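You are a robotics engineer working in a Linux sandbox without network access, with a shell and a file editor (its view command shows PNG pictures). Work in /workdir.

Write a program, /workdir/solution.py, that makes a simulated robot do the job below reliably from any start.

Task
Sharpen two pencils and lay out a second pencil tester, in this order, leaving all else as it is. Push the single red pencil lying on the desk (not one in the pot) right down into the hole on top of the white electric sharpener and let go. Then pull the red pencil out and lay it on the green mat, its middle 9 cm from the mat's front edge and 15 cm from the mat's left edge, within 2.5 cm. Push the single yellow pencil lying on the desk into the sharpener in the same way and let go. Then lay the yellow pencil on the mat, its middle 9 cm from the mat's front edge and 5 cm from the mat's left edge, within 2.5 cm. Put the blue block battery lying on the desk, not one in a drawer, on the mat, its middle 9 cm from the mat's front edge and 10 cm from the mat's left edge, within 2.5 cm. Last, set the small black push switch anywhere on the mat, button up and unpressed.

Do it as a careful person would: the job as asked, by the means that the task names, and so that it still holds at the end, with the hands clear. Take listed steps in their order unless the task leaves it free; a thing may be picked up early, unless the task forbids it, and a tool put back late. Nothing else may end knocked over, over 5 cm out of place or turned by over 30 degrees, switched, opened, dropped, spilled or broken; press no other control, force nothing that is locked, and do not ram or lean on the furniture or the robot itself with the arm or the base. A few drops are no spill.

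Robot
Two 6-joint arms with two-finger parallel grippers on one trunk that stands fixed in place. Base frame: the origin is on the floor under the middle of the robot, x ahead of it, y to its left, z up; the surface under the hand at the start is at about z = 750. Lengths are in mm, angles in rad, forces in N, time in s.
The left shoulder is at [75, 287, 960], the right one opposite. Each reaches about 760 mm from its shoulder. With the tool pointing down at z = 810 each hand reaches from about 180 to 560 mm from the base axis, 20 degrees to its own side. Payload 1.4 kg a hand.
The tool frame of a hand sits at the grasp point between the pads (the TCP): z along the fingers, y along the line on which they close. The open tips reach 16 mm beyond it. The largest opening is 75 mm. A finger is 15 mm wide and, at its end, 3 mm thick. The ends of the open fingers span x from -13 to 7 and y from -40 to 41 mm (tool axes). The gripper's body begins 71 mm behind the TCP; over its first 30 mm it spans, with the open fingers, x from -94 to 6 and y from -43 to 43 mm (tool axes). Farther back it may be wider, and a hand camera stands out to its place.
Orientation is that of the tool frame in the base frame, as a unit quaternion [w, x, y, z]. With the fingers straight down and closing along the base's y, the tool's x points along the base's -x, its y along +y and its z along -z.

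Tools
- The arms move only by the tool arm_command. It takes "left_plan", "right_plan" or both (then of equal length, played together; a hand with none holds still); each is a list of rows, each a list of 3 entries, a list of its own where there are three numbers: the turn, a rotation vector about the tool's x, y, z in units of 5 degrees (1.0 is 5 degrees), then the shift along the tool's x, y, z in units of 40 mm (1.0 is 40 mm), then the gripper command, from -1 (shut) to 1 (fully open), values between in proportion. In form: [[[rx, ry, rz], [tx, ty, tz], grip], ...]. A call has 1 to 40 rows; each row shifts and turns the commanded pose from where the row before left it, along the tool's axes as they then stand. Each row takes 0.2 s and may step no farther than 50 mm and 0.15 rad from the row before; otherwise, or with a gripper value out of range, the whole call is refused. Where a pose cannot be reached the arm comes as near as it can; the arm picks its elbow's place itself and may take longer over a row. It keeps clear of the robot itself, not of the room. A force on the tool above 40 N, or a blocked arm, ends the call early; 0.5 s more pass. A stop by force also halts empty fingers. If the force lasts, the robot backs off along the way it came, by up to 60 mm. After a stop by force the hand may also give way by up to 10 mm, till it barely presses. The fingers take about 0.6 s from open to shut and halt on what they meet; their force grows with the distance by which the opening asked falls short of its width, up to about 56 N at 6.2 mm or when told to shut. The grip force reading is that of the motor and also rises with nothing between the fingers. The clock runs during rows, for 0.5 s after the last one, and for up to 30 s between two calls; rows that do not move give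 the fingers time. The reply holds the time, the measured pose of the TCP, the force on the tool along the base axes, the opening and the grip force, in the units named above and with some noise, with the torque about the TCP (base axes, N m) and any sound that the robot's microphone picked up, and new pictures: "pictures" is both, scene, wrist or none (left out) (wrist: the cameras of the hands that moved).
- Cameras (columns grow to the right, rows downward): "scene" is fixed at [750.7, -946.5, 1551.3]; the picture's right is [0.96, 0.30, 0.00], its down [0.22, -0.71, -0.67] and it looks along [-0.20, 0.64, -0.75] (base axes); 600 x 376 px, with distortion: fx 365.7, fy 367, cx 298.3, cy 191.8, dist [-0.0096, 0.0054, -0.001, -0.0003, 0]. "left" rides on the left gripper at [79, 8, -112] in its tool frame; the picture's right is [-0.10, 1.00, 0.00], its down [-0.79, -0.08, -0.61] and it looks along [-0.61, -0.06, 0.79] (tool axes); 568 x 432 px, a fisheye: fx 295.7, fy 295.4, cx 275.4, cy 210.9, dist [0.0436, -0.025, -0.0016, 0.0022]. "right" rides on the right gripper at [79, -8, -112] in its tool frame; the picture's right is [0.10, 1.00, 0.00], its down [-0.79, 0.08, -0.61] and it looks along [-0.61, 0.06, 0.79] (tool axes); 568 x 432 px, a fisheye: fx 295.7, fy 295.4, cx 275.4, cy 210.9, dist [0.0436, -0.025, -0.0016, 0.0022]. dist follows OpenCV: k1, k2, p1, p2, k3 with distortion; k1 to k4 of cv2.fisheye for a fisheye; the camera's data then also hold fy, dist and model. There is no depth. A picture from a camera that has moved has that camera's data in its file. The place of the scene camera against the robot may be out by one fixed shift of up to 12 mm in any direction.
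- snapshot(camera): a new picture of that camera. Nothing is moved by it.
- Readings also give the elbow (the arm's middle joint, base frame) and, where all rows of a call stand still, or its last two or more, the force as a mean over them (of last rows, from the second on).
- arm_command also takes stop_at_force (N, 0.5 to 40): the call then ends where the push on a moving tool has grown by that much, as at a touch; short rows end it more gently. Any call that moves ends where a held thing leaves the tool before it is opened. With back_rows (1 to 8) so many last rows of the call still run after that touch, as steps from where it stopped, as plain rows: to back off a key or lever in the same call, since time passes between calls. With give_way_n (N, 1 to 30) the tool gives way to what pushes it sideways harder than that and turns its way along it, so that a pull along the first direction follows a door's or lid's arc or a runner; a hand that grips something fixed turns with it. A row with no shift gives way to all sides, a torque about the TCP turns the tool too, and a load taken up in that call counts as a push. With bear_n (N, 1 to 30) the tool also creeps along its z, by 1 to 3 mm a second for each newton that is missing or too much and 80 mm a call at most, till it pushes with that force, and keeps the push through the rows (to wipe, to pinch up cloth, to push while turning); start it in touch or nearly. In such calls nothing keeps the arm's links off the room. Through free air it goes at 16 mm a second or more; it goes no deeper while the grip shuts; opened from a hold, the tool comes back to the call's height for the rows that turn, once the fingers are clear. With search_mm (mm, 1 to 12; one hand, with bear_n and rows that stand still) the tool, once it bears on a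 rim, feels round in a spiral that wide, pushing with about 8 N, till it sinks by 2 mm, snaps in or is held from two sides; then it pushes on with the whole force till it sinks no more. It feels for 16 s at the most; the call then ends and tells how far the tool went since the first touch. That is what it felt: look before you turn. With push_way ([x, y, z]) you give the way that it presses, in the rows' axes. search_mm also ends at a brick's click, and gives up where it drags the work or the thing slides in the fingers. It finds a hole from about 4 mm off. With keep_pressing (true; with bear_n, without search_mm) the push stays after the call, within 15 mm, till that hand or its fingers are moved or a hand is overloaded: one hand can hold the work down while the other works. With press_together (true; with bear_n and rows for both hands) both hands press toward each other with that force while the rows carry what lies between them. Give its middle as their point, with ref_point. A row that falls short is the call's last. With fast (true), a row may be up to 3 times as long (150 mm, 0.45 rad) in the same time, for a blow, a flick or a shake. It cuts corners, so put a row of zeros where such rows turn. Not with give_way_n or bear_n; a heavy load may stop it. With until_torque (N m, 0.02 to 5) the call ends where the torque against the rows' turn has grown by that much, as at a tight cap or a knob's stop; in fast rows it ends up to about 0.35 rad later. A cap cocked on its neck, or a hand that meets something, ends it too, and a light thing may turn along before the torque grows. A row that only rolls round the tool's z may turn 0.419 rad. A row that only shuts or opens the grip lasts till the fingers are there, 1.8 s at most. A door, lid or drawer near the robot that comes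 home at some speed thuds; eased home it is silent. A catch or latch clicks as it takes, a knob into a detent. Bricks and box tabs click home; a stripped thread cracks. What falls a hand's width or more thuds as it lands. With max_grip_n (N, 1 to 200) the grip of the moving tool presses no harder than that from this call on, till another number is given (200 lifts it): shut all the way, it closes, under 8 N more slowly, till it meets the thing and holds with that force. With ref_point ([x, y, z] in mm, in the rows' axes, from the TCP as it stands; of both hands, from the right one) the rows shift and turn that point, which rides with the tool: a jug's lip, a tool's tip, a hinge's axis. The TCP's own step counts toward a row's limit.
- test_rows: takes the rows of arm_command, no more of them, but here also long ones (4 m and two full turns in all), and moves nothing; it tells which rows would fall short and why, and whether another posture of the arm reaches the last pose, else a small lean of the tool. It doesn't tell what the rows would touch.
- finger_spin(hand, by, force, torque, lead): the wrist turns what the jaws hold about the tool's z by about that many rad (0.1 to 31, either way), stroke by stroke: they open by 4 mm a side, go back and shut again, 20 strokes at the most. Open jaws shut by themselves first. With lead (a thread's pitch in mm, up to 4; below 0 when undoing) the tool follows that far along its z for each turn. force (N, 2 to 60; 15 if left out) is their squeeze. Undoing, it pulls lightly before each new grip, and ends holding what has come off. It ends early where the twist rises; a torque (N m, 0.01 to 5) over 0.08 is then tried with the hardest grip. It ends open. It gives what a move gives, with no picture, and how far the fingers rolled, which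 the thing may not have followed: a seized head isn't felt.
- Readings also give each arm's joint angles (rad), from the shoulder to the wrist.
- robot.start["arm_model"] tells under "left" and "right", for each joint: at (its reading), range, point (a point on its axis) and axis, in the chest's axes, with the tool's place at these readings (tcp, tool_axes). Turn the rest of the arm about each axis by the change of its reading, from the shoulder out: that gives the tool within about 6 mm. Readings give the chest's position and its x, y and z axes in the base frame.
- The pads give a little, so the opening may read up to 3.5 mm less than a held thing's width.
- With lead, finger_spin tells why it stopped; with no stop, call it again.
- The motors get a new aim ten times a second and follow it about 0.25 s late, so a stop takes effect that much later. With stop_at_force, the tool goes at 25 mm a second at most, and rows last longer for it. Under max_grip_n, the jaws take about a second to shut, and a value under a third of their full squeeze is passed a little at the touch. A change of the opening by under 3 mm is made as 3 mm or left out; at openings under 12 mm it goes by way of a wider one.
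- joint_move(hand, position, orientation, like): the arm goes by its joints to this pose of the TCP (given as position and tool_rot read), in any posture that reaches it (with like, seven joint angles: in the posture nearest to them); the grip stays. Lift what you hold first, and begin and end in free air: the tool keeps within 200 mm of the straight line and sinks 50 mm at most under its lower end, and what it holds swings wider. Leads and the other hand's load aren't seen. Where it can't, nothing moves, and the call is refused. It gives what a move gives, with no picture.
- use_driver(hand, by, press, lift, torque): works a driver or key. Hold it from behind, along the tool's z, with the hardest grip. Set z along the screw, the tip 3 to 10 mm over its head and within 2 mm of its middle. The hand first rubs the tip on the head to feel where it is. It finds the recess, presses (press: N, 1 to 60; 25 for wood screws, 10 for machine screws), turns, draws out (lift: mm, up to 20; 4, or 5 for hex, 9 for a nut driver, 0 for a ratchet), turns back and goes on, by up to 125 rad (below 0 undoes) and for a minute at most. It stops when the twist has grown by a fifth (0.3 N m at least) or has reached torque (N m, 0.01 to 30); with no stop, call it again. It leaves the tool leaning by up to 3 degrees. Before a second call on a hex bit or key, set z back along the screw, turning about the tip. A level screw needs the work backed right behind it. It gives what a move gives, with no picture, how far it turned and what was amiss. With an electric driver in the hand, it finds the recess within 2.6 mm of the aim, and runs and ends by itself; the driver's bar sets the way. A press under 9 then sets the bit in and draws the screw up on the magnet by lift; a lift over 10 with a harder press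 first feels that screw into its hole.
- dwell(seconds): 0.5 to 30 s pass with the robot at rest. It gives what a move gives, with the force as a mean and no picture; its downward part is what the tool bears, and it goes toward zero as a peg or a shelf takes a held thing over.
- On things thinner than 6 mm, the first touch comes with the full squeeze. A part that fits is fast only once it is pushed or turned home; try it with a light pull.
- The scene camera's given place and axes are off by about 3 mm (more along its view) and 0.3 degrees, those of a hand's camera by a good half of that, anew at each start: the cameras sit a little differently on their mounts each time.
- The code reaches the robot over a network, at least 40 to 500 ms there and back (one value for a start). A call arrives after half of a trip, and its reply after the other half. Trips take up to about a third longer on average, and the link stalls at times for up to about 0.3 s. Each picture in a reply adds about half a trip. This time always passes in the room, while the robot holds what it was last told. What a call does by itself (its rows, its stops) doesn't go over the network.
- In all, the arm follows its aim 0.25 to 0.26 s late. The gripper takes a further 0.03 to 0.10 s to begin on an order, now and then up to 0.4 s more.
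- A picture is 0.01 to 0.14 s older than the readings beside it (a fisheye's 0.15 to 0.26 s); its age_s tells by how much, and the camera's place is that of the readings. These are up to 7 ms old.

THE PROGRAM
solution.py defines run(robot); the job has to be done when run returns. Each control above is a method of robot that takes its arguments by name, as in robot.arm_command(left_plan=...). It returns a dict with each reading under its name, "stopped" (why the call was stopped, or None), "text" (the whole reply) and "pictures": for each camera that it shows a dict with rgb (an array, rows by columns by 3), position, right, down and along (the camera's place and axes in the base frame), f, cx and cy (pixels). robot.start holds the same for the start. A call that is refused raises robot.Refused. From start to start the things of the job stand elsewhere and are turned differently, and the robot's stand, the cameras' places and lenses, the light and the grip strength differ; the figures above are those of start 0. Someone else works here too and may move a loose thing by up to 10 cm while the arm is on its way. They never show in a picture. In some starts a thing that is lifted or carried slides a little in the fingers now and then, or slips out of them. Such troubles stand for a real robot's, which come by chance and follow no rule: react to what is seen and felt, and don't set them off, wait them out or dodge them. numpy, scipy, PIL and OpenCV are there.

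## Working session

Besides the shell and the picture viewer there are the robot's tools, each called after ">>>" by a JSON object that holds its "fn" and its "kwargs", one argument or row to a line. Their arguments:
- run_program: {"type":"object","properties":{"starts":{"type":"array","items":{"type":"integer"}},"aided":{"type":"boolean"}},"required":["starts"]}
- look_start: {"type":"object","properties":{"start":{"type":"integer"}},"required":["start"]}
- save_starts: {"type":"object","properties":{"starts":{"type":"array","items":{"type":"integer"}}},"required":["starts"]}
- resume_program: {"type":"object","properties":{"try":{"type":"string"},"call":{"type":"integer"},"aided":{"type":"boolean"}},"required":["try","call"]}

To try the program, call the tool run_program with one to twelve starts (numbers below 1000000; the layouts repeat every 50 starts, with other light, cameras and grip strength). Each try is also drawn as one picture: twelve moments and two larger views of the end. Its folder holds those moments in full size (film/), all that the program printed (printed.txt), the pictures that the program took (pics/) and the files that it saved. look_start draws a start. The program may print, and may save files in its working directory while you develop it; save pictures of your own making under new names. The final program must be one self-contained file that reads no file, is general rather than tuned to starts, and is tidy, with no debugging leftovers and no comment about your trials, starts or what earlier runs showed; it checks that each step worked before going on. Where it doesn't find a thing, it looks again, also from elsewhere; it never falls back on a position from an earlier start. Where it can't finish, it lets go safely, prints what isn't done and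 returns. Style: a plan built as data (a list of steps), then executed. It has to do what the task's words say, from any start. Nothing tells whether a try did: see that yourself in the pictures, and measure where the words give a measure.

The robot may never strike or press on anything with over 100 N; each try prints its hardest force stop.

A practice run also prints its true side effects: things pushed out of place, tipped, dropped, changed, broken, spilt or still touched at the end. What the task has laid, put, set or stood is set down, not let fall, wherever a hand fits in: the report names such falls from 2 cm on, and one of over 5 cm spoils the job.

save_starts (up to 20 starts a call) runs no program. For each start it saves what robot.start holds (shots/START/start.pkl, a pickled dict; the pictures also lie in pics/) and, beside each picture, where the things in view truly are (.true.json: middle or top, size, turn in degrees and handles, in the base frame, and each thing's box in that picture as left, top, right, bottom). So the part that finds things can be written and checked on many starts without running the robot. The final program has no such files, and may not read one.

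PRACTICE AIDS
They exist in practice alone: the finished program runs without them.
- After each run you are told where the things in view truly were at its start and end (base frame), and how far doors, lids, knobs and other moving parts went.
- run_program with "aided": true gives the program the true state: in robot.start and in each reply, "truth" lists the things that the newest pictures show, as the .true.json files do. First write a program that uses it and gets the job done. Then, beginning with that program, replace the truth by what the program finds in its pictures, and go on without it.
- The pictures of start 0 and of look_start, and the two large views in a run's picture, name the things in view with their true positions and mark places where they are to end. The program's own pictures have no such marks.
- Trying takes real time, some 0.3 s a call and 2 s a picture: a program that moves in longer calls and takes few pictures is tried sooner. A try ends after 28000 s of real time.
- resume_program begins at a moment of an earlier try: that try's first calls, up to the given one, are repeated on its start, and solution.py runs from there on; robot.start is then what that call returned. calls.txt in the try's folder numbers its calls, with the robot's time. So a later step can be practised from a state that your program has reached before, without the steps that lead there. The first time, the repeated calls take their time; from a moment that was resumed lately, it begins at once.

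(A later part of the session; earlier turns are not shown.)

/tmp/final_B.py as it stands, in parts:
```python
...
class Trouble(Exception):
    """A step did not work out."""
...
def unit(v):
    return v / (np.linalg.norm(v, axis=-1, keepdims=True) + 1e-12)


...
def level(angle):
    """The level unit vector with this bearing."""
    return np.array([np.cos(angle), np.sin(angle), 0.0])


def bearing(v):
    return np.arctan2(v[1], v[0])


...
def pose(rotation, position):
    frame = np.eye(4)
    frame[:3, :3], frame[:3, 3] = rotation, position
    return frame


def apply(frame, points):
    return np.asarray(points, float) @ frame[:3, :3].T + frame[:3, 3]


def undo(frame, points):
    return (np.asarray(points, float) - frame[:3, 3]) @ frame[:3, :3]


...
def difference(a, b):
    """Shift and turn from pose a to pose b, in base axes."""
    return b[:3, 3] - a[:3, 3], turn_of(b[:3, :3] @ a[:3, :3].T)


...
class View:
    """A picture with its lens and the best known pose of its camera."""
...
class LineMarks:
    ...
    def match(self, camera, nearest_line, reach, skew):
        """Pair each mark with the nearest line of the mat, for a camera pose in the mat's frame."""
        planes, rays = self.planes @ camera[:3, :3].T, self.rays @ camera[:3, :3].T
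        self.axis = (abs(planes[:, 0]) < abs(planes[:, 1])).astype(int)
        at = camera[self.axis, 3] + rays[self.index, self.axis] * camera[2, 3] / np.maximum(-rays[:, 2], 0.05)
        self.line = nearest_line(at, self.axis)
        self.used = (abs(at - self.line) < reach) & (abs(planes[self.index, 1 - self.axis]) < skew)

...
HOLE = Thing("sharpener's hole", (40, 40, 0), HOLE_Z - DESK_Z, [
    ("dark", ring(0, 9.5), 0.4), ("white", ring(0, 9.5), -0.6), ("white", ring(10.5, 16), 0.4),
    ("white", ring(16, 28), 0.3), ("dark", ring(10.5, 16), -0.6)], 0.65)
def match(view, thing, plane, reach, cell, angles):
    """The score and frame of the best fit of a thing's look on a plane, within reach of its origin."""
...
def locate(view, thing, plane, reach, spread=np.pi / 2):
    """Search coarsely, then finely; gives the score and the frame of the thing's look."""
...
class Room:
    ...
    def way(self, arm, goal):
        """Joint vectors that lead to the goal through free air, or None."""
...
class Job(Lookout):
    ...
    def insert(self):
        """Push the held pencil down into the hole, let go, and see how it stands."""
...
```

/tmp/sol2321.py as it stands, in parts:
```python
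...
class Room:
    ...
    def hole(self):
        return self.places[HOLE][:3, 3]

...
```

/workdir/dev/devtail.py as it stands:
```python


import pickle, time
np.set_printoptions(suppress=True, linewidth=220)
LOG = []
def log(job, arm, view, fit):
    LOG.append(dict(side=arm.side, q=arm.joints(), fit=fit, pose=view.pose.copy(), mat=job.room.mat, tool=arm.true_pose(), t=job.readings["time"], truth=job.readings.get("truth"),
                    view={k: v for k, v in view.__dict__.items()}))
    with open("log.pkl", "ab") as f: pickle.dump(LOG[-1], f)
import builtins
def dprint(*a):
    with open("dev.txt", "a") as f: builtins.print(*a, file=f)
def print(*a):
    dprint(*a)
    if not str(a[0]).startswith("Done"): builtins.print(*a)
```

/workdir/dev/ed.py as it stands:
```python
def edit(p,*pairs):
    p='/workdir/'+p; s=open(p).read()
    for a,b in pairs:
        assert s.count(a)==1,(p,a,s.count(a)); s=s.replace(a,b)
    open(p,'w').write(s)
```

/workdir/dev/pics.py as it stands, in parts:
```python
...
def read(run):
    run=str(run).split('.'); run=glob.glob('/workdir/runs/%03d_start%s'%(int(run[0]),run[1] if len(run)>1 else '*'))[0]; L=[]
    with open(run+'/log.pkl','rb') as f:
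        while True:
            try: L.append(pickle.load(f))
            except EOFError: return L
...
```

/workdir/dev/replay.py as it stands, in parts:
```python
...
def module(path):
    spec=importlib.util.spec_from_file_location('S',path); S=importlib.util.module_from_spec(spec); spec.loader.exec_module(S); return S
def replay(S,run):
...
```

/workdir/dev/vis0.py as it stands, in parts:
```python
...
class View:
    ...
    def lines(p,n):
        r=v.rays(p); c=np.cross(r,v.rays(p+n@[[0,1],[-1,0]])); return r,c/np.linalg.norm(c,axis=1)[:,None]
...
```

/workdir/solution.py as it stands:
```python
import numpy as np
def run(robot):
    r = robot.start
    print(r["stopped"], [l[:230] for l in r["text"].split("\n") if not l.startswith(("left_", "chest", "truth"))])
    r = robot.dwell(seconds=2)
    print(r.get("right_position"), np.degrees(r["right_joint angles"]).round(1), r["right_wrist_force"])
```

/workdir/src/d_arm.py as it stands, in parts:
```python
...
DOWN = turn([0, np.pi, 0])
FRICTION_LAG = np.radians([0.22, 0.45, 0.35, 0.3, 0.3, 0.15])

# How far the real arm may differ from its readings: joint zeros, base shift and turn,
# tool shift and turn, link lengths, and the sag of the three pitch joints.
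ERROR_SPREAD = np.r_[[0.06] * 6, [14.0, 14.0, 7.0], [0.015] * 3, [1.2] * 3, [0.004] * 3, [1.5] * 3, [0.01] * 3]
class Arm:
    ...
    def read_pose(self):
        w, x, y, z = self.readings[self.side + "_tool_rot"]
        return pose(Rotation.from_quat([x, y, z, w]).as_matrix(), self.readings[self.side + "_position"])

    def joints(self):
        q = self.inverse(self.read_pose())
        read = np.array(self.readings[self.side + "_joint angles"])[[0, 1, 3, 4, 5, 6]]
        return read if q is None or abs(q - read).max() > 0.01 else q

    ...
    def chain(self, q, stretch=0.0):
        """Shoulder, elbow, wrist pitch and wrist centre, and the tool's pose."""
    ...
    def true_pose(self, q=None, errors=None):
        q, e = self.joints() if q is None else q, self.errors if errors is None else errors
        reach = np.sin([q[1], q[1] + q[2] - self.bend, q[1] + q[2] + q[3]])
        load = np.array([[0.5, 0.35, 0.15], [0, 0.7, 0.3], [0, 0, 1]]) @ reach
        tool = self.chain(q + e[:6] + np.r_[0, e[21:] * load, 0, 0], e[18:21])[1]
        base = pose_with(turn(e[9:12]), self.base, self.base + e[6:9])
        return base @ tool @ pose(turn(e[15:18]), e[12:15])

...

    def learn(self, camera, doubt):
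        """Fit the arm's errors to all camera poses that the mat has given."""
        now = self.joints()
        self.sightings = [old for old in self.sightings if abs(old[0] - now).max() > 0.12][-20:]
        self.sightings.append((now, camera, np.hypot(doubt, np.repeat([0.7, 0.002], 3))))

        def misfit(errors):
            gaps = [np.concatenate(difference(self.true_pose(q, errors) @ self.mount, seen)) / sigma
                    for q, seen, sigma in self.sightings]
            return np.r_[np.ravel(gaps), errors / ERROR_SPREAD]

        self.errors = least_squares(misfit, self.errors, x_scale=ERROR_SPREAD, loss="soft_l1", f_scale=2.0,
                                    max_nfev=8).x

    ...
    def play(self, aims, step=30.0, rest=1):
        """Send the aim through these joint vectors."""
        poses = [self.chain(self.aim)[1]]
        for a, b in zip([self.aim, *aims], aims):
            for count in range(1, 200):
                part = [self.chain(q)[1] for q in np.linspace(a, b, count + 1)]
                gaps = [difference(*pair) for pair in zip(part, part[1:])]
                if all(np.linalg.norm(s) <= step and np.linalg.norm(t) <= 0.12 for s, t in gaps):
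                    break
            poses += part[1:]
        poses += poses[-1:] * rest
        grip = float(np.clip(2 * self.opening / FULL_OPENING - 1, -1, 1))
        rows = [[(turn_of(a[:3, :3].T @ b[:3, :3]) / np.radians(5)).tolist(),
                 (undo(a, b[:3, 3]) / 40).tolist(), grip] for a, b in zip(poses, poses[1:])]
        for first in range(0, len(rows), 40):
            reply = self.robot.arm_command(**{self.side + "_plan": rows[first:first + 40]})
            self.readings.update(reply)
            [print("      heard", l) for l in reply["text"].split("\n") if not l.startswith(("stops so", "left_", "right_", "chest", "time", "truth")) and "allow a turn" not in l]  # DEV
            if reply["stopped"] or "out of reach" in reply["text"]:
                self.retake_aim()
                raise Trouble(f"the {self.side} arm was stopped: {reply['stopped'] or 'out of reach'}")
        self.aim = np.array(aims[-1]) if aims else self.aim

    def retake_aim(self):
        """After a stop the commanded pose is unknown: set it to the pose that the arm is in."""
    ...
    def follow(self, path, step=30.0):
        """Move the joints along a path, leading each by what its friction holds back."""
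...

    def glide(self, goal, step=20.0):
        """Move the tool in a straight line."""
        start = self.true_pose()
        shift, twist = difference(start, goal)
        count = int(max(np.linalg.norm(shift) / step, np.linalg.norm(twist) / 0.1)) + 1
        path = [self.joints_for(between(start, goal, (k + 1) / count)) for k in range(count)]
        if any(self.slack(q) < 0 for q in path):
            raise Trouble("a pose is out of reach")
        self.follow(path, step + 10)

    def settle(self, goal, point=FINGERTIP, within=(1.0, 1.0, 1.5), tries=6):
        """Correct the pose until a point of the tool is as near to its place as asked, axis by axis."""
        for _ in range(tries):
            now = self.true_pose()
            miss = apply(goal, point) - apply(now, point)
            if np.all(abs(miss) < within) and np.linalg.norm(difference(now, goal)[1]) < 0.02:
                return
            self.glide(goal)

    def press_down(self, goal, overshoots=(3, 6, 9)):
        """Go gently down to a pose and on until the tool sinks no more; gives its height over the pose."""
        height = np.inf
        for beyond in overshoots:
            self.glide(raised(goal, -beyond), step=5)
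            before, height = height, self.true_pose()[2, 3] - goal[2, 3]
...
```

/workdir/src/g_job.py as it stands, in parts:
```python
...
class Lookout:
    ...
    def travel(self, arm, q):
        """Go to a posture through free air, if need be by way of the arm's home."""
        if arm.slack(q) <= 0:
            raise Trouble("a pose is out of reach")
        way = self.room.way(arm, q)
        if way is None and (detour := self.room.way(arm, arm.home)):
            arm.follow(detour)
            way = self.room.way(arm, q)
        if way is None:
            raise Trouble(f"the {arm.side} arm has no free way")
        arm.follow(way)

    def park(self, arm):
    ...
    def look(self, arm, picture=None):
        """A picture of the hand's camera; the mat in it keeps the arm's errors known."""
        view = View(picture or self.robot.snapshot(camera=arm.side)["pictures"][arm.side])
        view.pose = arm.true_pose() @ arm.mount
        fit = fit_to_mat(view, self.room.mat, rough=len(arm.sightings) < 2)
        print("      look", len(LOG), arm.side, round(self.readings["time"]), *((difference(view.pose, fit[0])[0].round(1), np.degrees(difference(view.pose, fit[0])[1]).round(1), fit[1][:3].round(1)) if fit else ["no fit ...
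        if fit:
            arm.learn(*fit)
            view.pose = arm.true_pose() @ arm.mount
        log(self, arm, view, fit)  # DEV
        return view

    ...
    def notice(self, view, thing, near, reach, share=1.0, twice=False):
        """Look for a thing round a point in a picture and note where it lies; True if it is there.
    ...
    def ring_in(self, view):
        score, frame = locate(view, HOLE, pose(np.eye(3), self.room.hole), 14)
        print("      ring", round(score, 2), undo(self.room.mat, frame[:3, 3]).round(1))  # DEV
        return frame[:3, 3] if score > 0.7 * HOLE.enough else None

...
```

```bash
cd /workdir; cat src/b_view.py src/c0_mat.py src/c1_find.py
```

```text
# ---------------------------------------------------------------- pictures

def sample(image, pixels):
    return ndimage.map_coordinates(image, [pixels[..., 1], pixels[..., 0]], order=1, mode="nearest")


def hsv_of(rgb):
    """Hue in degrees, saturation and value from 0 to 1."""
    return cv2.split(cv2.cvtColor(rgb.astype(np.float32) / 255, cv2.COLOR_RGB2HSV))


class View:
    """A picture with its lens and the best known pose of its camera."""

    def __init__(self, picture):
        self.rgb = np.ascontiguousarray(picture["rgb"])
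        self.fisheye = picture.get("model") == "fisheye"
        self.focal = np.array([picture["f"], picture.get("fy", picture["f"])])
        self.centre = np.array([picture["cx"], picture["cy"]])
        self.dist = np.array(picture.get("dist", np.zeros(5)), float)
        u, _, vt = np.linalg.svd(np.array([picture["right"], picture["down"], picture["along"]]).T)
        self.pose = pose(u @ vt, picture["position"])
        hue, sat, val = hsv_of(self.rgb)
        wood = self.rgb[(hue > 12) & (hue < 55) & (sat > 0.15) & (val > 0.25)]
        self.cast = np.log(np.median(wood, axis=0) + 8) - WOOD_TINT if len(wood) > 2000 else np.full(3, 4.7)

    def _stretch(self, square):
        """The lens's radial factor at a squared angle (fisheye) or squared tangent."""
        terms = self.dist[::-1] if self.fisheye else self.dist[[4, 1, 0]]
        return np.polyval([*terms, 1.0], square)

    def own_rays(self, pixels):
        flat = (np.asarray(pixels, float) - self.centre) / self.focal
        seen = np.linalg.norm(flat, axis=-1, keepdims=True) + 1e-9
        true = seen
        for _ in range(5):
            true = seen / self._stretch(true ** 2)
        angle = true if self.fisheye else np.arctan(true)
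        return np.concatenate([flat / seen * np.sin(angle), np.cos(angle)], axis=-1)

    def project(self, points):
        own = undo(self.pose, points)
        side = np.linalg.norm(own[..., :2], axis=-1, keepdims=True) + 1e-9
        angle = np.minimum(np.arctan2(side, own[..., 2:]), 1.4 if self.fisheye else 1.1)
        true = angle if self.fisheye else np.tan(angle)
        return own[..., :2] / side * true * self._stretch(true ** 2) * self.focal + self.centre

    def colours(self, points):
        """The picture's colours at a grid of points, black outside it."""
        pixels = self.project(points).astype(np.float32)
        return cv2.remap(self.rgb, pixels, None, cv2.INTER_LINEAR).astype(np.float32)

    def log_colours(self, points):
        """The same as logarithms, balanced so that the desk's wood has its usual tint."""
        return np.log(self.colours(points) + 8) - self.cast


# ---------------------------------------------------------------- the mat

def mat_marks(view):
    """Pixels and normals of the mat's outline against the wood, and of its yellow grid lines."""
    hue, sat, val = hsv_of(cv2.GaussianBlur(view.rgb, (0, 0), 0.8))
    green = ((hue > 95) & (hue < 185) & (sat > 0.45) & (val > 0.14)).astype(np.uint8)
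    green = cv2.morphologyEx(green, cv2.MORPH_CLOSE, np.ones((3, 3), np.uint8))
    green = cv2.morphologyEx(green, cv2.MORPH_OPEN, np.ones((5, 5), np.uint8))
    outlines = [c[:, 0] for c in cv2.findContours(green, cv2.RETR_EXTERNAL, cv2.CHAIN_APPROX_NONE)[0]
                if cv2.contourArea(c) > 300]
    if not outlines:
        return None
    r, g, b = cv2.split(view.rgb.astype(np.float32))

    edge = np.vstack(outlines)[::2].astype(float)
    slope = np.gradient(cv2.GaussianBlur(green.astype(np.float32), (0, 0), 2.5))
    outward = -unit(np.stack([sample(slope[1], edge), sample(slope[0], edge)], axis=1))
    wood = ((hue > 12) & (hue < 55) & (sat > 0.15) & (val > 0.17)).astype(np.float32)
    keep = np.all([sample(wood, edge + k * outward) > 0.9 for k in (4, 6, 8)], axis=0)
    keep &= np.all((edge > 4) & (edge < np.array(green.shape[::-1]) - 5), axis=1)
    edge, outward = edge[keep], outward[keep]
    across = edge[:, None] + outward[:, None] * np.arange(-4, 4.1, 0.5)[:, None]
    profile = sample(cv2.GaussianBlur(g - r, (0, 0), 0.6), across)
    inside = (profile - profile[:, -1:]) / (profile[:, :3].mean(1, keepdims=True) - profile[:, -1:] + 1e-6)
    edge += outward * (np.clip(inside, 0, 1).sum(1, keepdims=True) / 2 - 4.25)

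    yellow = (r - b) / (cv2.GaussianBlur(g, (0, 0), 3) + 10)
    dx, dy, xx, yy, xy = (ndimage.gaussian_filter(yellow, 1.3, order=order)
                          for order in ((0, 1), (1, 0), (0, 2), (2, 0), (1, 1)))
    ridge = np.hypot((xx - yy) / 2, xy) - (xx + yy) / 2
    angle = np.arctan2(*(cv2.GaussianBlur(m * ridge, (0, 0), 2.5) for m in (-2 * xy, yy - xx))) / 2
    offset = (dx * np.cos(angle) + dy * np.sin(angle)) / (ridge + 1e-9)
    inner = cv2.erode(green, np.ones((9, 9), np.uint8)) > 0
    rows, cols = np.nonzero(inner & (abs(offset) < 0.55) & (ridge > 0.008))
    best = np.argsort(-ridge[rows, cols])[:3000]
    rows, cols = rows[best], cols[best]
    normal = np.stack([np.cos(angle[rows, cols]), np.sin(angle[rows, cols])], axis=1)
    return edge, outward, np.stack([cols, rows], axis=1) + normal * offset[rows, cols, None], normal


class LineMarks:
    """Bits of straight lines on the mat, as rays and planes of sight in the camera's axes."""

    def __init__(self, view, pixels, normals):
        self.rays = view.own_rays(pixels)
        self.planes = unit(np.cross(self.rays, view.own_rays(pixels + normals @ [[0, 1], [-1, 0]])))
        self.focal, self.index = view.focal[0], np.arange(len(pixels))
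        self.axis = self.line = self.used = None

    def match(self, camera, nearest_line, reach, skew):
        """Pair each mark with the nearest line of the mat, for a camera pose in the mat's frame."""
        planes, rays = self.planes @ camera[:3, :3].T, self.rays @ camera[:3, :3].T
        self.axis = (abs(planes[:, 0]) < abs(planes[:, 1])).astype(int)
        at = camera[self.axis, 3] + rays[self.index, self.axis] * camera[2, 3] / np.maximum(-rays[:, 2], 0.05)
        self.line = nearest_line(at, self.axis)
        self.used = (abs(at - self.line) < reach) & (abs(planes[self.index, 1 - self.axis]) < skew)

    def skews(self, camera):
        return (self.planes @ camera[:3, :3].T)[self.index, 1 - self.axis][self.used]

    def gaps(self, camera):
        rays, away = self.rays @ camera[:3, :3].T, self.line - camera[self.axis, 3]
        gap = (rays[self.index, self.axis] * camera[2, 3] + rays[:, 2] * away) / np.hypot(camera[2, 3], away)
        return self.focal * gap[self.used]

    def support(self, camera, pixels):
        """How many marks fit lines of the one and of the other direction."""
        return np.bincount(self.axis[self.used][abs(self.gaps(camera)) < pixels], minlength=2)


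def nearest_edge(at, axis):
    span = np.array([MAT_DEPTH, -MAT_WIDTH])[axis]
    return np.where(at / span > 0.5, span, 0.0)


def nearest_grid_line(at, axis):
    first = np.array([MAT_BORDER, -MAT_BORDER])[axis]
    return first + MAT_GRID * np.round((at - first) / MAT_GRID)


def damped(residuals, scale):
    return 0.5 * np.sign(residuals) * np.sqrt(np.log1p((residuals / scale) ** 2))


def fit_to_mat(view, mat, rough):
    """The camera's pose as the mat's outline and grid give it, or None where too little of them shows.

    The mat's frame has its origin at the front left corner, x toward the back and y to the left.
    A rough first guess needs two edges in view, since the grid alone repeats.
    """
    marks = mat_marks(view)
    if marks is None or len(marks[2]) < 200:
        return None
    edges, grid = LineMarks(view, *marks[:2]), LineMarks(view, *marks[2:])
    guess, spread = np.linalg.inv(mat) @ view.pose, np.repeat([14, 0.07] if rough else [4, 0.02], 3)

    def camera(x):
        return pose(turn(x[3:]) @ guess[:3, :3], guess[:3, 3] + x[:3])

    def misfit(x, scale, by_direction):
        at = camera(x)
        lines = damped(grid.skews(at), 0.05) if by_direction else damped(grid.gaps(at), scale)
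        return np.r_[damped(edges.gaps(at), scale), lines, x / spread]

    x = np.zeros(6)
    stages = [(8, True, 70), (3, True, 20), (3, False, 20), (1.5, False, 20), (0.7, False, 10)]
    for scale, by_direction, reach in stages if rough else stages[1:]:
        edges.match(camera(x), nearest_edge, reach, 0.25)
        grid.match(camera(x), nearest_grid_line, MAT_GRID, 0.25 if by_direction else 0.12)
        fit = least_squares(misfit, x, x_scale=spread, max_nfev=15, args=(scale, by_direction))
        x = fit.x
    doubt = np.sqrt(np.diag(np.linalg.inv(fit.jac.T @ fit.jac)))
    lines = grid.support(camera(x), 1.0)
    sound = lines.min() > 60 and lines.sum() > 0.55 * grid.used.sum() and np.all(abs(x) < 3.5 * spread)
    if not sound or (rough and edges.support(camera(x), 1.5).min() < 12):
        return None
    return mat @ camera(x), doubt


def ground_grid(frame, xs, ys):
    """Points of a frame's own plane; rows run along its x, columns along its y."""
    x, y = np.meshgrid(xs, ys, indexing="ij")
    return apply(frame, np.stack([x, y, np.zeros_like(x)], axis=-1))


def find_mat(view):
    """The mat's frame: the rectangle that covers the most green and the least wood, or None."""
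    cell = 4.0
    span = np.arange(-700, 701, cell)
    hue, sat, val = hsv_of(view.colours(ground_grid(pose(np.eye(3), [550, 0, MAT_Z]), span, span)))
    green = (hue > 95) & (hue < 185) & (sat > 0.4) & (val > 0.14)
    wood = (hue > 12) & (hue < 55) & (sat > 0.15) & (val > 0.17)
    votes = (green - 1.0 * wood - 0.02).astype(np.float32)
    size, middle = (round(MAT_WIDTH / cell), round(MAT_DEPTH / cell)), (len(span) - 1) / 2

    def best_at(angle):
        twist = cv2.getRotationMatrix2D((middle, middle), -np.degrees(angle), 1)
        score = cv2.blur(cv2.warpAffine(votes, twist, votes.shape), size, borderType=cv2.BORDER_CONSTANT)
        row, col = np.unravel_index(score.argmax(), score.shape)
        return score[row, col], angle, np.array([span[row], span[col], 0]) - [cell / 2, cell / 2, 0]

    angle = max((best_at(a) for a in np.radians(np.arange(-90, 90, 3))), key=lambda b: b[0])[1]
    score, angle, at = max((best_at(angle + a) for a in np.radians(np.arange(-3, 3, 0.25))), key=lambda b: b[0])
    if score < 0.4:
        return None
    centre = turn(UP * angle) @ at + [550, 0, MAT_Z]
    angle += np.pi * (level(angle) @ centre < 0)
    return pose_with(turn(UP * angle), np.array([MAT_DEPTH / 2, -MAT_WIDTH / 2, 0]), centre)


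# ---------------------------------------------------------------- finding things

def ramp(values, low, high):
    return np.clip((values - low) / (high - low), 0, 1).astype(np.float32)


def shades(view, points, cell):
    """How much each point of a grid looks like a paint, like bare desk or mat, and so on, from 0 to 1."""
    logs = view.log_colours(points)
    r, g, b = logs.transpose(2, 0, 1)
    light = logs.max(axis=2)
    around = cv2.medianBlur(np.uint8(np.clip(50 * light + 180, 0, 255)), 2 * int(30 / cell) + 1) / 50 - 3.6
    dark, grey = ramp(around - light, 0.2, 0.55), ramp(np.hypot(r - g, g - b), 0.28, 0.16)
    cool = grey * ramp(r - b, 0.2, 0.08)
    wood = ramp(np.hypot(r - g - WOOD_TINT[0], g - b + WOOD_TINT[2]), 0.34, 0.22) * (1 - cool)
    green = ramp(g - r, 0.3, 0.5) * ramp(b - g, 0.1, 0.0)
    shown = ramp(light, -0.9, -0.6) * (1 - grey * ramp(light, 0.3, 0.1))
    red = ramp(r - 2 * g + b, 0.1, 0.35) * ramp(r - g, 0.2, 0.35) * ramp(g - b, -0.3, -0.15)
    glare = 0.35 * np.clip(light - around, 0, 0.5)
    yellow = ramp(np.minimum(r, g) - b + glare, 0.47, 0.62) * ramp(r - g, 0.55, 0.4) * ramp(r - g, -0.1, 0.0)
    return {"red": red, "not red": (1 - red) * shown, "yellow": yellow, "not yellow": (1 - yellow) * shown,
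            "blue": ramp(b - np.maximum(r, g), 0.12, 0.3), "dark": dark, "white": grey * ramp(light, -0.4, -0.1),
            "bright": cool * ramp(light - around, -0.3, 0.0), "bare": np.maximum(wood, green) * (1 - dark)}


def block(length, width, hollow=(-1, -1)):
    """A rectangle round the origin, less a smaller one, as a test on points."""
    return lambda x, y: ((abs(x) <= length / 2) & (abs(y) <= width / 2)
                         & ((abs(x) > hollow[0] / 2) | (abs(y) > hollow[1] / 2)))


def ring(inner, outer):
    return lambda x, y: (np.hypot(x, y) >= inner) & (np.hypot(x, y) <= outer)


class Thing:
    """A thing's size and its look: shades, where they are to be at a level over its foot, and their weights."""

    def __init__(self, name, size, level, look, enough, pencil=False):
        self.name, self.level, self.look, self.enough, self.pencil = name, level, look, enough, pencil
        self.length, self.width, self.height = size
        self.tip = np.array([self.length / 2, 0, 0])

    def blunt_half(self):
        """The same pencil, known only by the part that stands out of the sharpener."""
        look = [(shade, lambda x, y, region=region: region(x, y) & (x < 20), weight)
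                for shade, region, weight in self.look]
        return Thing(self.name, (self.length, self.width, self.height), self.level, look, self.enough, True)


def pencil(paint, length):
    bar, halo = block(length - CONE, 6), block(length - CONE + 16, 20, (length - CONE, 11))
    look = [(paint, bar, 1), (paint, halo, -1), ("not " + paint, bar, -0.5)]
    return Thing(paint + " pencil", (length, 7, 7), 3.5, look, 0.4, pencil=True)


FACE, BODY, TABS = block(45, 25), block(17, 11), block(30, 4.5, (21, 9))
ROUND_FACE, ROUND_BODY = block(62, 40, (50, 30)), block(44, 30, (35, 20))
RED, YELLOW = pencil("red", 138), pencil("yellow", 150)
BATTERY = Thing("block battery", (49, 26, 17), 17, [
    ("blue", FACE, 1.3), ("bright", FACE, 0.6), ("bare", FACE, -0.7),
    ("blue", ROUND_FACE, -2), ("bright", ROUND_FACE, -0.6)], 0.66)
SWITCH = Thing("push switch", (31, 13, 6), 3, [
    ("dark", BODY, 0.25), ("bare", BODY, -0.5), ("bright", TABS, 0.35), ("bare", TABS, -0.2),
    ("bare", ROUND_BODY, 0.45), ("bright", ROUND_BODY, -0.5)], 0.73)
HOLE = Thing("sharpener's hole", (40, 40, 0), HOLE_Z - DESK_Z, [
    ("dark", ring(0, 9.5), 0.4), ("white", ring(0, 9.5), -0.6), ("white", ring(10.5, 16), 0.4),
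    ("white", ring(16, 28), 0.3), ("dark", ring(10.5, 16), -0.6)], 0.65)


def match(view, thing, plane, reach, cell, angles):
    """The score and frame of the best fit of a thing's look on a plane, within reach of its origin."""
    inner, edge = int(reach / cell), int((thing.length / 2 + 9) / cell)
    span = cell * np.arange(-inner - edge, inner + edge + 1)
    layers = shades(view, ground_grid(plane, span, span), cell)
    layers = {name: cv2.GaussianBlur(layers[name], (0, 0), 1 / cell) for name, _, _ in thing.look}
    x, y = cell * np.mgrid[-edge:edge + 1, -edge:edge + 1]
    best = -np.inf, None
    for angle in angles:
        own = x * np.cos(angle) + y * np.sin(angle), y * np.cos(angle) - x * np.sin(angle)
        score = 0
        for name, region, weight in thing.look:
            inside = np.float32(region(*own))
            score += weight / inside.sum() * cv2.matchTemplate(layers[name], inside, cv2.TM_CCORR)
        row, col = np.unravel_index(score.argmax(), score.shape)
        if score[row, col] > best[0]:
            best = score[row, col], plane @ pose(turn(UP * angle), [span[row + edge], span[col + edge], 0])
    return best


def locate(view, thing, plane, reach, spread=np.pi / 2):
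    """Search coarsely, then finely; gives the score and the frame of the thing's look."""
    step, turns = 8 / thing.length, thing is not HOLE
    count = turns * round(spread / step)
    score, frame = match(view, thing, plane, reach, 2.0, step * np.arange(-count, count + 1))
    if score > thing.enough / 3:
        if np.abs(undo(plane, frame[:3, 3])).max() > reach - 3:
            frame = match(view, thing, frame, 0.7 * thing.length, 2.0, step * np.arange(-turns, turns + 1))[1]
        score, frame = match(view, thing, frame, 5, 0.5, 0.15 * step * np.arange(-5 * turns, 5 * turns + 1))
    return score, frame


def cone_evidence(view, thing, frame):
    """Above zero where the bare cone lies at the paint's +x end, below zero where it lies at the other."""
    contrast = []
    for way in (1, -1):
        along = way * ((thing.length - CONE) / 2 + np.arange(3, 8, 0.5))
        logs = view.log_colours(ground_grid(frame, along, np.arange(-9, 9.1, 0.5))).mean(axis=0)
        middle, sides = logs[15:22].mean(axis=0), np.array([logs[:7].mean(axis=0), logs[-7:].mean(axis=0)])
        # Anything pale stands out more against the green mat than the cone does against wood.
        green = max(0, np.mean(sides[:, 1] - sides[:, 0]))
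        contrast.append(np.clip((middle - sides)[:, [0, 2]].mean(axis=1).min() / (1 + 2 * green), 0, 0.3))
    return contrast[0] - contrast[1]


def triangulate(views, thing, expected, sides=2):
    """The frame of a pencil in the air as pictures from so many sides give it, or None."""
    painted = np.outer([-thing.length / 2, thing.length / 2 - CONE], [1, 0, 0])
    for reach, spread in ((36, 0.5), (10, 0.12)):
        ends, axis = apply(expected, painted), expected[:3, 0]
        middle, normals = ends.mean(axis=0), []
        rows = [np.r_[-axis, axis, thing.length - CONE], *(0.02 * np.c_[np.eye(6), ends.ravel()])]
        for view in views:
            eye = view.pose[:3, 3]
            score, seen = locate(view, thing, frame_along(axis, eye - middle, middle), reach, spread)
            print("      sight", round(score, 2), undo(frame_along(axis, eye - middle, middle), seen[:3, 3]).round(1))  # DEV
            if score > 0.25:
                ray = unit(seen[:3, 3] - eye)
                normal = unit(np.cross(ray, seen[:3, 0]))
                along = 0.15 * np.cross(normal, ray)
                rows += [score * np.r_[normal, 0, 0, 0, normal @ eye], score * np.r_[0, 0, 0, normal, normal @ eye],
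                         score * np.r_[along, along, 2 * along @ eye]]
                normals.append(normal)
        if len(normals) < sides or np.linalg.svd(normals)[1][sides - 1] < 0.25:
            return None
        rows = np.array(rows)
        blunt, sharp = np.linalg.lstsq(rows[:, :6], rows[:, 6], rcond=None)[0].reshape(2, 3)
        expected = frame_along(sharp - blunt, expected[:3, 2], (blunt + sharp + CONE * unit(sharp - blunt)) / 2)
    return expected
```

```bash
cd /workdir; cat dev/build.py; cat dev/replay.py | head -60; ls dev; ls -d */ | head; ls runs 2>/dev/null | tail -5; cat dev/pics.py dev/mm.py
```

```text
import sys
parts=[open(f'/workdir/src/{n}.py').read().strip('\n') for n in('a_base','b_view','c0_mat','c1_find','d_arm','e_room','f_grip','g_job')]
s='\n\n\n'.join(parts)+'\n'
if 'final' in sys.argv: s=''.join(l for l in s.splitlines(True) if not l.rstrip().endswith('# DEV'))
else: s=''.join(l.replace('print(','dprint(') if l.rstrip().endswith('# DEV') else l for l in s.splitlines(True))+open('/workdir/dev/devtail.py').read()
open('/workdir/solution.py' if len(sys.argv)<3 else sys.argv[2],'w').write(s)
import sys,glob,json,pickle,importlib.util,numpy as np
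from PIL import Image
from scipy.spatial.transform import Rotation
np.set_printoptions(suppress=True,linewidth=200)
def module(path):
    spec=importlib.util.spec_from_file_location('S',path); S=importlib.util.module_from_spec(spec); spec.loader.exec_module(S); return S
def replay(S,run):
    class R: pass
    robot=R(); robot.start=pickle.load(open(f'/workdir/shots/{run.split("start")[1]}/start.pkl','rb'))
    job=S.Job(robot); job.find_the_mat()
    for f in sorted(glob.glob(f'/workdir/runs/{run}/pics/*.png')):
        n,side=f.split('/')[-1][:-4].split('_')
        if n=='000': continue
        p=json.load(open(f[:-3]+'json')); p['rgb']=np.array(Image.open(f).convert('RGB'))
        arm=job.arms[side=='right']; tool=S.View(p).pose@np.linalg.inv(arm.mount)
        x,y,z,w=Rotation.from_matrix(tool[:3,:3]).as_quat()
        job.readings[side+'_tool_rot']=[w,x,y,z]; job.readings[side+'_position']=tool[:3,3]
        job.readings[side+'_joint angles']=np.insert(arm.inverse(tool),2,0)
        before=arm.true_pose(); 
        yield int(n),job,arm,job.look(arm,p),before
if __name__=='__main__':
    S=module('/tmp/final_B.py')
    for n,job,arm,view,before in replay(S,'034_start5440'):
        if arm.side=='left': continue
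        d=S.difference(before,arm.true_pose())
        s=''
        if n>=226:
            ok=job.notice(view,S.RED,S.apply(job.room.mat,[100,-155,0]),40,0.8)
            if ok:
                P=job.room.places[S.RED]; s=f'mat {S.undo(job.room.mat,P[:3,3]).round(1)} yaw {np.degrees(S.bearing(P[:3,0])):.0f} tip-in-pencil {S.undo(P,S.apply(arm.true_pose(),S.FINGERTIP)).round(1)} z {(P[:3,:3].T@arm.true_pose()[:3,2]).round(2)}'
        print(n,len(arm.sightings),d[0].round(1),np.degrees(arm.joints()).round(),s)
    print(np.degrees(arm.range).round(), np.degrees(arm.errors[:6]).round(1), arm.errors[6:9].round(1), arm.errors[12:15].round(1))
beam.py
beamtail.py
build.py
cal0.pkl
common.py
cones.pkl
devtail.py
droptail.py
ed.py
exp1.py
exp2.py
exp3.py
exp4.py
kin.py
lib0.py
m.png
mm.py
mock.py
mont.py
over.py
pics.py
poses.pkl
pull.pkl
reach.py
rect.py
replay.py
score.py
sim.py
sim.txt
summ.py
t1.py
t10.py
t11.py
t12.py
t13.py
t14.py
t15.py
t16.py
t17.py
t18.py
t19.py
t2.py
t20.py
t21.py
t22.py
t23.py
t24.py
t25.py
t26.py
t27.py
t28.py
t29.py
t3.py
t30.py
t31.py
t4.py
t40.py
t41.py
t42.py
t5.py
t6.py
t7.py
t8.py
t9.py
tab.py
tri.py
vis0.py
__pycache__/
dev/
pics/
runs/
shots/
src/
start0/
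040_start5440
041_start5440
042_start5440
043_start5440
044_start5440
import sys,pickle,cv2,numpy as np,glob
def read(run):
    run=str(run).split('.'); run=glob.glob('/workdir/runs/%03d_start%s'%(int(run[0]),run[1] if len(run)>1 else '*'))[0]; L=[]
    with open(run+'/log.pkl','rb') as f:
        while True:
            try: L.append(pickle.load(f))
            except EOFError: return L
if __name__=='__main__':
    ims=[]
    for a in sys.argv[1:]:
        if a.startswith('r'): L=read(a[1:]); name=a; continue
        i=int(a); im=L[i]['view']['rgb'].copy(); im=cv2.resize(im,(568,432)) if im.shape[0]!=432 else im
        cv2.putText(im,f"{name} {i} {L[i]['side']}",(5,20),0,.7,(255,255,0),2); ims.append(im)
    n=2 if len(ims) in(2,4) else 1 if len(ims)==1 else 3
    while len(ims)%n: ims.append(ims[0]*0)
    cv2.imwrite('/workdir/dev/m.png',np.vstack([np.hstack(ims[i:i+n]) for i in range(0,len(ims),n)])[:,:,::-1])
import sys, cv2, numpy as np, glob
d=sys.argv[1]; names=sys.argv[2:]
ims=[]
for n in names:
    f=glob.glob(f'runs/{d}/pics/{int(n):03d}_*.png')[0]
    im=cv2.imread(f); im=cv2.resize(im,(568,432)) if im.shape[0]!=432 else im
    cv2.putText(im,f.split('/')[-1][:-4],(5,20),0,0.6,(0,255,255),2); ims.append(im)
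while len(ims)%3: ims.append(np.zeros_like(ims[0]))
cv2.imwrite('dev/m.png',np.vstack([np.hstack(ims[i:i+3]) for i in range(0,len(ims),3)]))
```

```bash
cd /workdir; cat dev/devtail.py; ls runs | tr '\n' ' ' | cut -c1-2500; echo; grep -n "own view" -B6 runs/035_start5440/dev.txt | cut -c1-150 | head -50
```

```text
import pickle, time
np.set_printoptions(suppress=True, linewidth=220)
LOG = []
def log(job, arm, view, fit):
    LOG.append(dict(side=arm.side, q=arm.joints(), fit=fit, pose=view.pose.copy(), mat=job.room.mat, tool=arm.true_pose(), t=job.readings["time"], truth=job.readings.get("truth"),
                    view={k: v for k, v in view.__dict__.items()}))
    with open("log.pkl", "ab") as f: pickle.dump(LOG[-1], f)
import builtins
def dprint(*a):
    with open("dev.txt", "a") as f: builtins.print(*a, file=f)
def print(*a):
    dprint(*a)
    if not str(a[0]).startswith("Done"): builtins.print(*a)
004_start0 005_start5 006_start0 007_start0 008_start0 009_start0 010_start0 011_start0 012_start1 012_start2 012_start4 012_start9 013_start0 014_start0 015_start0 016_start1 016_start25 016_start4 016_start9 017_start10 017_start13 017_start3 017_start36 017_start5 017_start6 017_start7 017_start8 018_start11 018_start12 018_start14 018_start15 018_start16 018_start17 018_start18 018_start7 019_start19 019_start20 019_start21 019_start22 019_start23 019_start24 019_start26 019_start27 019_start28 019_start29 020_start130 020_start231 020_start332 020_start433 020_start534 020_start635 020_start737 020_start838 021_start1039 021_start1140 021_start1241 021_start1342 021_start1443 021_start1544 021_start1645 021_start1746 021_start1847 021_start1948 021_start2049 021_start2102 022_start11 022_start24 022_start27 022_start3 022_start5 023_start14 023_start20 023_start33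 023_start38 024_start1 024_start25 024_start45 025_start17 025_start30 025_start44 025_start6 026_start12 026_start32 026_start8 027_start3016 027_start3107 027_start3204 027_start3325 027_start3440 027_start3520 027_start3609 027_start3717 027_start3845 027_start3900 027_start4012 027_start4128 028_start3609 028_start4012 029_start16 029_start17 029_start20 029_start3609 030_start16 031_start16 032_start16 033_start16 033_start28 033_start3609 033_start39 033_start5 034_start5016 034_start5107 034_start5204 034_start5325 034_start5440 034_start5528 034_start5605 034_start5709 034_start5839 034_start5945 034_start6020 034_start6135 035_start5016 035_start5204 035_start5440 035_start5605 035_start5709 036_start5440 038_start5440 039_start5440 040_start5440 041_start5440 042_start5440 043_start5440 044_start5440 

89-    grip red pencil right cost 3.06 z [ 0.41  0.   -0.91] x -0.9 along -43.0 [ 29.  62.  52.  38.  27. 111.]
90-      slack 0.11 0.24 upright
91-      look 19 right 157 no fit
92-      sight 0.89 [ 2.5  9.  -0. ]
93-      sight 0.89 [ 1.  0. -0.]
94-      standing (array([  8.4,   0.7, -37.5]), array([ 0.01, -0.01, -1.  ]), array([31.4, -7.8, -1.6]))
95:      own view [9.  0.7 0. ] [ 0.  0. -0.]
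--
98-    grip red pencil right cost 3.21 z [ 0.41  0.   -0.91] x -0.9 along -11.0 [ 29.  65.  54.  33.  27. 111.]
99-      slack 0.12 0.25 upright
100-      look 20 right 164 no fit
101-      sight 0.93 [14.  4. -0.]
102-      sight 0.9 [ 4.  0. -0.]
103-      standing (array([  2.8,  -7.8, -42.9]), array([-0.02, -0.02, -1.  ]), array([26. , -1. , -7.7]))
104:      own view [ 5.8 -7.2 -0. ] [-0.4  1.9 -0. ]
--
156-    grip yellow pencil right cost 3.38 z [ 0.53  0.   -0.85] x -0.8 along -5.0 [ 29.  62.  56.  35.  32. 108.]
157-      slack 0.17 0.28 upright
158-      look 31 right 264 no fit
159-      sight 0.87 [-0.5  6.   0. ]
160-      sight 0.87 [0. 0. 0.]
161-      standing (array([  7.9,   1.7, -36.5]), array([ 0.02,  0.05, -1.  ]), array([38.3, -6.6, -2.5]))
162:      own view [5.7 1.6 0. ] [-0.1  0.9  0. ]
--
165-    grip yellow pencil left cost 3.41 z [ 0.53  0.   -0.85] x -0.8 along -37.0 [ 3. 40. 86. 49. 35. 96.]
166-      slack 0.38 0.49 upright
167-      look 32 left 279 [0.4 2.3 0.1] [-0.   0.1  0.1] [0.8 0.6 0.8]
168-      sight 0.7 [ 2.5  0.  -0. ]
169-      sight 0.69 [ 1.5 -0.  -0. ]
170-      standing (array([  3.3,   1.8, -37.6]), array([ 0.04,  0.05, -1.  ]), array([37.2,  1.9,  0. ]))
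171:      own view [-0.1  1.5  0. ] [-0. -0. -0.]
```

```bash
cd /workdir; python3 dev/build.py >/dev/null; cat > dev/t43.py <<'E'
import sys,glob,re,pickle,numpy as np
sys.path.insert(0,'/workdir/dev')
from replay import module
from pics import read
S=module('/tmp/final_B.py')
def mk(e):
    v=S.View.__new__(S.View); v.__dict__.update(e['view']); v.pose=e['pose'].copy(); return v
rows=[]
for d in sorted(glob.glob('/workdir/runs/0[23]*/dev.txt')):
    run=d.split('/')[-2]; lines=open(d).read().split('\n')
    try: L=read(run.replace('_start','.'))
    except Exception as e: continue
    last=None; holes=[]; prev=''
    for i,l in enumerate(lines):
        m=re.match(r'\s+look (\d+) (\w+) \d+ (.*)',l)
        if m: last=int(m.group(1)); fit='no fit' not in l; before=lines[i-1]
        m=re.match(r'\s+ring (\S+) \[(.*)\]',l)
        if m and float(m.group(1))>.5: holes.append(np.array(m.group(2).split(),float))
        if l.strip().startswith('own view') and holes and last<len(L):
            e=L[last]; hole=S.apply(e['mat'],np.mean(holes[-3:],0)); v=mk(e)
            sc,fr=S.locate(v,S.HOLE,S.pose(np.eye(3),hole),18)
            eye=v.pose[:3,3]; a=S.level(S.bearing(hole-eye)); b=np.cross(S.UP,a); o=fr[:3,3]-hole
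            el=np.degrees(np.arctan2(eye[2]-hole[2],np.hypot(*(eye-hole)[:2])))
            rows.append((run,last,fit,round(sc,2),round(o@a,1),round(o@b,1),round(el)))
for f in (True,False):
    r=[x for x in rows if x[2]==f]; A=np.array([x[3:] for x in r]); print('fit',f,len(r),'score pct',np.percentile(A[:,0],[0,10,50,90]),'depth',np.percentile(A[:,1],[0,10,50,90,100]),'side',np.percentile(A[:,2],[0,10,50,90,100]),'el',np.percentile(A[:,3],[0,50,100]))
for x in rows:
    if not x[2] or x[3]<.55: print(*x)
E
python3 dev/t43.py | cut -c1-220 | head -50
```

```text
fit True 55 score pct [0.69       0.75       0.81       0.83999997] depth [-4.3 -2.2 -0.8  0.8  3.2] side [-4.6  -2.46 -0.5   2.16  8.1 ] el [54. 66. 73.]
fit False 35 score pct [0.1        0.1        0.1        0.84400001] depth [-23.3  -17.5    2.4   16.42  19.5 ] side [-24.3   -8.06   1.3    5.98  24.8 ] el [-14.  -8.  64.]
020_start332 16 False 0.82 0.8 1.9 53
020_start433 16 False 0.12 13.8 -3.2 -13
020_start737 17 False 0.1 18.4 4.8 -12
020_start838 20 False 0.1 9.5 5.0 -9
021_start1039 18 False 0.1 -7.7 -24.3 -7
021_start1039 29 False 0.11 -23.3 6.1 -8
021_start1140 19 False 0.87 2.4 -8.0 61
021_start1140 30 False 0.86 3.0 -5.2 59
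021_start1443 16 False 0.18 -18.9 -17.1 -14
021_start1645 16 False 0.1 16.5 7.0 -9
021_start1746 17 False 0.14 -20.1 4.7 -11
021_start1746 28 False 0.27 -21.9 0.1 -8
021_start1746 31 False 0.2 -14.0 1.8 -8
021_start1948 17 False 0.1 16.2 3.2 -13
021_start2049 17 False 0.1 16.1 1.2 -11
021_start2102 18 False 0.1 7.2 -0.8 -8
021_start2102 29 False 0.1 8.9 -0.1 -8
025_start17 22 False 0.1 -2.8 5.3 -6
025_start17 33 False 0.1 0.8 2.7 -8
025_start30 18 False 0.1 16.3 7.4 -13
026_start12 25 False 0.13 12.1 1.3 -10
026_start12 36 False 0.81 -0.3 -3.5 53
026_start32 16 False 0.14 -5.6 24.8 -5
026_start32 23 False 0.1 15.4 5.8 -12
028_start4012 17 False 0.1 9.5 5.1 -10
029_start17 22 False 0.1 -3.1 3.2 -12
029_start17 33 False 0.1 0.8 2.7 -5
033_start16 17 False 0.12 6.0 -0.3 -10
033_start28 16 False 0.12 -15.4 -20.2 -12
033_start39 19 False 0.1 2.5 -1.4 -11
033_start39 30 False 0.1 19.5 -2.7 -4
035_start5204 16 False 0.1 18.3 5.1 -14
035_start5440 19 False 0.87 -0.4 -8.1 64
035_start5440 20 False 0.91 -8.1 -1.5 59
035_start5440 31 False 0.82 2.2 -8.0 64
```

```bash
cd /workdir; cp -r src /tmp/src_B; cat > /tmp/e1.py <<'E'
import sys; sys.path.insert(0,'/workdir/dev')
from ed import edit
edit('src/d_arm.py',
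('''    def learn(self, camera, doubt):
        """Fit the arm's errors to all camera poses that the mat has given."""
        now = self.joints()
        self.sightings = [old for old in self.sightings if abs(old[0] - now).max() > 0.12][-20:]
        self.sightings.append((now, camera, np.hypot(doubt, np.repeat([0.7, 0.002], 3))))

        def misfit(errors):
            gaps = [np.concatenate(difference(self.true_pose(q, errors) @ self.mount, seen)) / sigma
                    for q, seen, sigma in self.sightings]
            return np.r_[np.ravel(gaps), errors / ERROR_SPREAD]
''','''    def learn(self, sighting):
        """Fit the arm's errors to all sightings: functions that tell how ill a camera pose fits a picture."""
        now = self.joints()
        self.sightings = [old for old in self.sightings if abs(old[0] - now).max() > 0.12][-20:] + [(now, sighting)]

        def misfit(errors):
            gaps = [gaps_at(self.true_pose(q, errors) @ self.mount) for q, gaps_at in self.sightings]
            return np.concatenate([*gaps, errors / ERROR_SPREAD])
'''),
('''        for a, b in zip([self.aim, *aims], aims):
            for count in range(1, 200):
''','''        for a, b in zip([self.aim, *aims], aims):
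            for count in range(int(abs(b - a)[:3].max() / JOINT_STEP) + 1, 200):
'''),
('''FRICTION_LAG = np.radians([0.22, 0.45, 0.35, 0.3, 0.3, 0.15])
''','''FRICTION_LAG = np.radians([0.22, 0.45, 0.35, 0.3, 0.3, 0.15])
JOINT_STEP = 0.06  # the most that a row may turn the shoulder or the elbow without making the arm swing
'''),
('''    def glide(self, goal, step=20.0):''','''    def swing(self, way):
        """Follow a way through free air; ending far from the aim shows that the commanded pose has drifted."""
        self.follow(way)
        print("      off", self.side, np.linalg.norm(difference(self.read_pose(), self.chain(self.aim)[1])[0]).round(1))  # DEV
        if np.linalg.norm(difference(self.read_pose(), self.chain(self.aim)[1])[0]) > 10:
            self.retake_aim()
            self.follow(way[-1:])

    def glide(self, goal, step=20.0):'''),
('''                return
            self.glide(goal)
''','''                return
            self.glide(goal)
        print("      unsettled", miss.round(1))  # DEV
        if np.linalg.norm(miss) > 6:
            self.retake_aim()
            raise Trouble(f"the {self.side} hand does not get to its place")
'''))
edit('src/g_job.py',
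('''            arm.follow(detour)''','''            arm.swing(detour)'''),
('''            raise Trouble(f"the {arm.side} arm has no free way")
        arm.follow(way)''','''            raise Trouble(f"the {arm.side} arm has no free way")
        arm.swing(way)'''),
('''                arm.follow(way)
                yield''','''                arm.swing(way)
                yield'''),
('''        """A picture of the hand's camera; the mat in it keeps the arm's errors known."""''',
 '''        """A picture of the hand's camera; the mat in it, or else the sharpener, keeps the arm's errors known."""'''),
('''        if fit:
            arm.learn(*fit)
            view.pose = arm.true_pose() @ arm.mount
''','''        if fit:
            doubt = np.hypot(fit[1], np.repeat([0.7, 0.002], 3))
            arm.learn(lambda camera: np.concatenate(difference(camera, fit[0])) / doubt)
        elif len(arm.sightings) > 2 and HOLE in self.room.places and (ring := self.ring_in(view)) is not None:
            hole, ray = self.room.hole, unit(undo(view.pose, ring))
            arm.learn(lambda camera: np.cross(undo(camera, hole), ray))
            print("      ring learnt", (ring - hole).round(1), np.cross(undo(arm.true_pose() @ arm.mount, hole), ray).round(1))  # DEV
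        view.pose = arm.true_pose() @ arm.mount
'''))
E
python3 /tmp/e1.py; python3 dev/build.py; cat > dev/t44.py <<'E'
import sys,numpy as np,os
sys.path.insert(0,'/workdir/dev'); os.chdir('/tmp')
from replay import module,replay
S=module('/workdir/solution.py')
S.log=lambda *a:None
out=[]
S.dprint=lambda *a:out.append(' '.join(map(str,a)))
for n,job,arm,view,before in replay(S,'034_start5440'):
    if S.HOLE not in job.room.places and len(arm.sightings)>2:
        job.notice(view,S.HOLE,job.room.mat[:3,3],230)
    for l in out:
        if 'learnt' in l: print(n,arm.side,l,np.degrees(arm.joints()).round())
    out.clear()
    if n>130: break
print(job.room.hole)
E
python3 dev/t44.py | cut -c1-200
```

```text
69 right       ring learnt [12.   5.5  0. ] [0.4 9.1 0.5] [ 26.  66.  47.  48.  27. 103.]
98 right       ring learnt [15.5 13.   0. ] [ 3.3 19.  -0.3] [ 26.  66.  40.  55.  27. 104.]
117 right       ring learnt [10.  3.  0.] [-0.4  3.9  0.3] [ 26.  68.  47.  44.  27. 105.]
130 right       ring learnt [10.5 13.   0. ] [5.2 9.8 0.8] [ 27.  68.  39.  54.  36. 103.]
[475.5 128.5 847. ]
```

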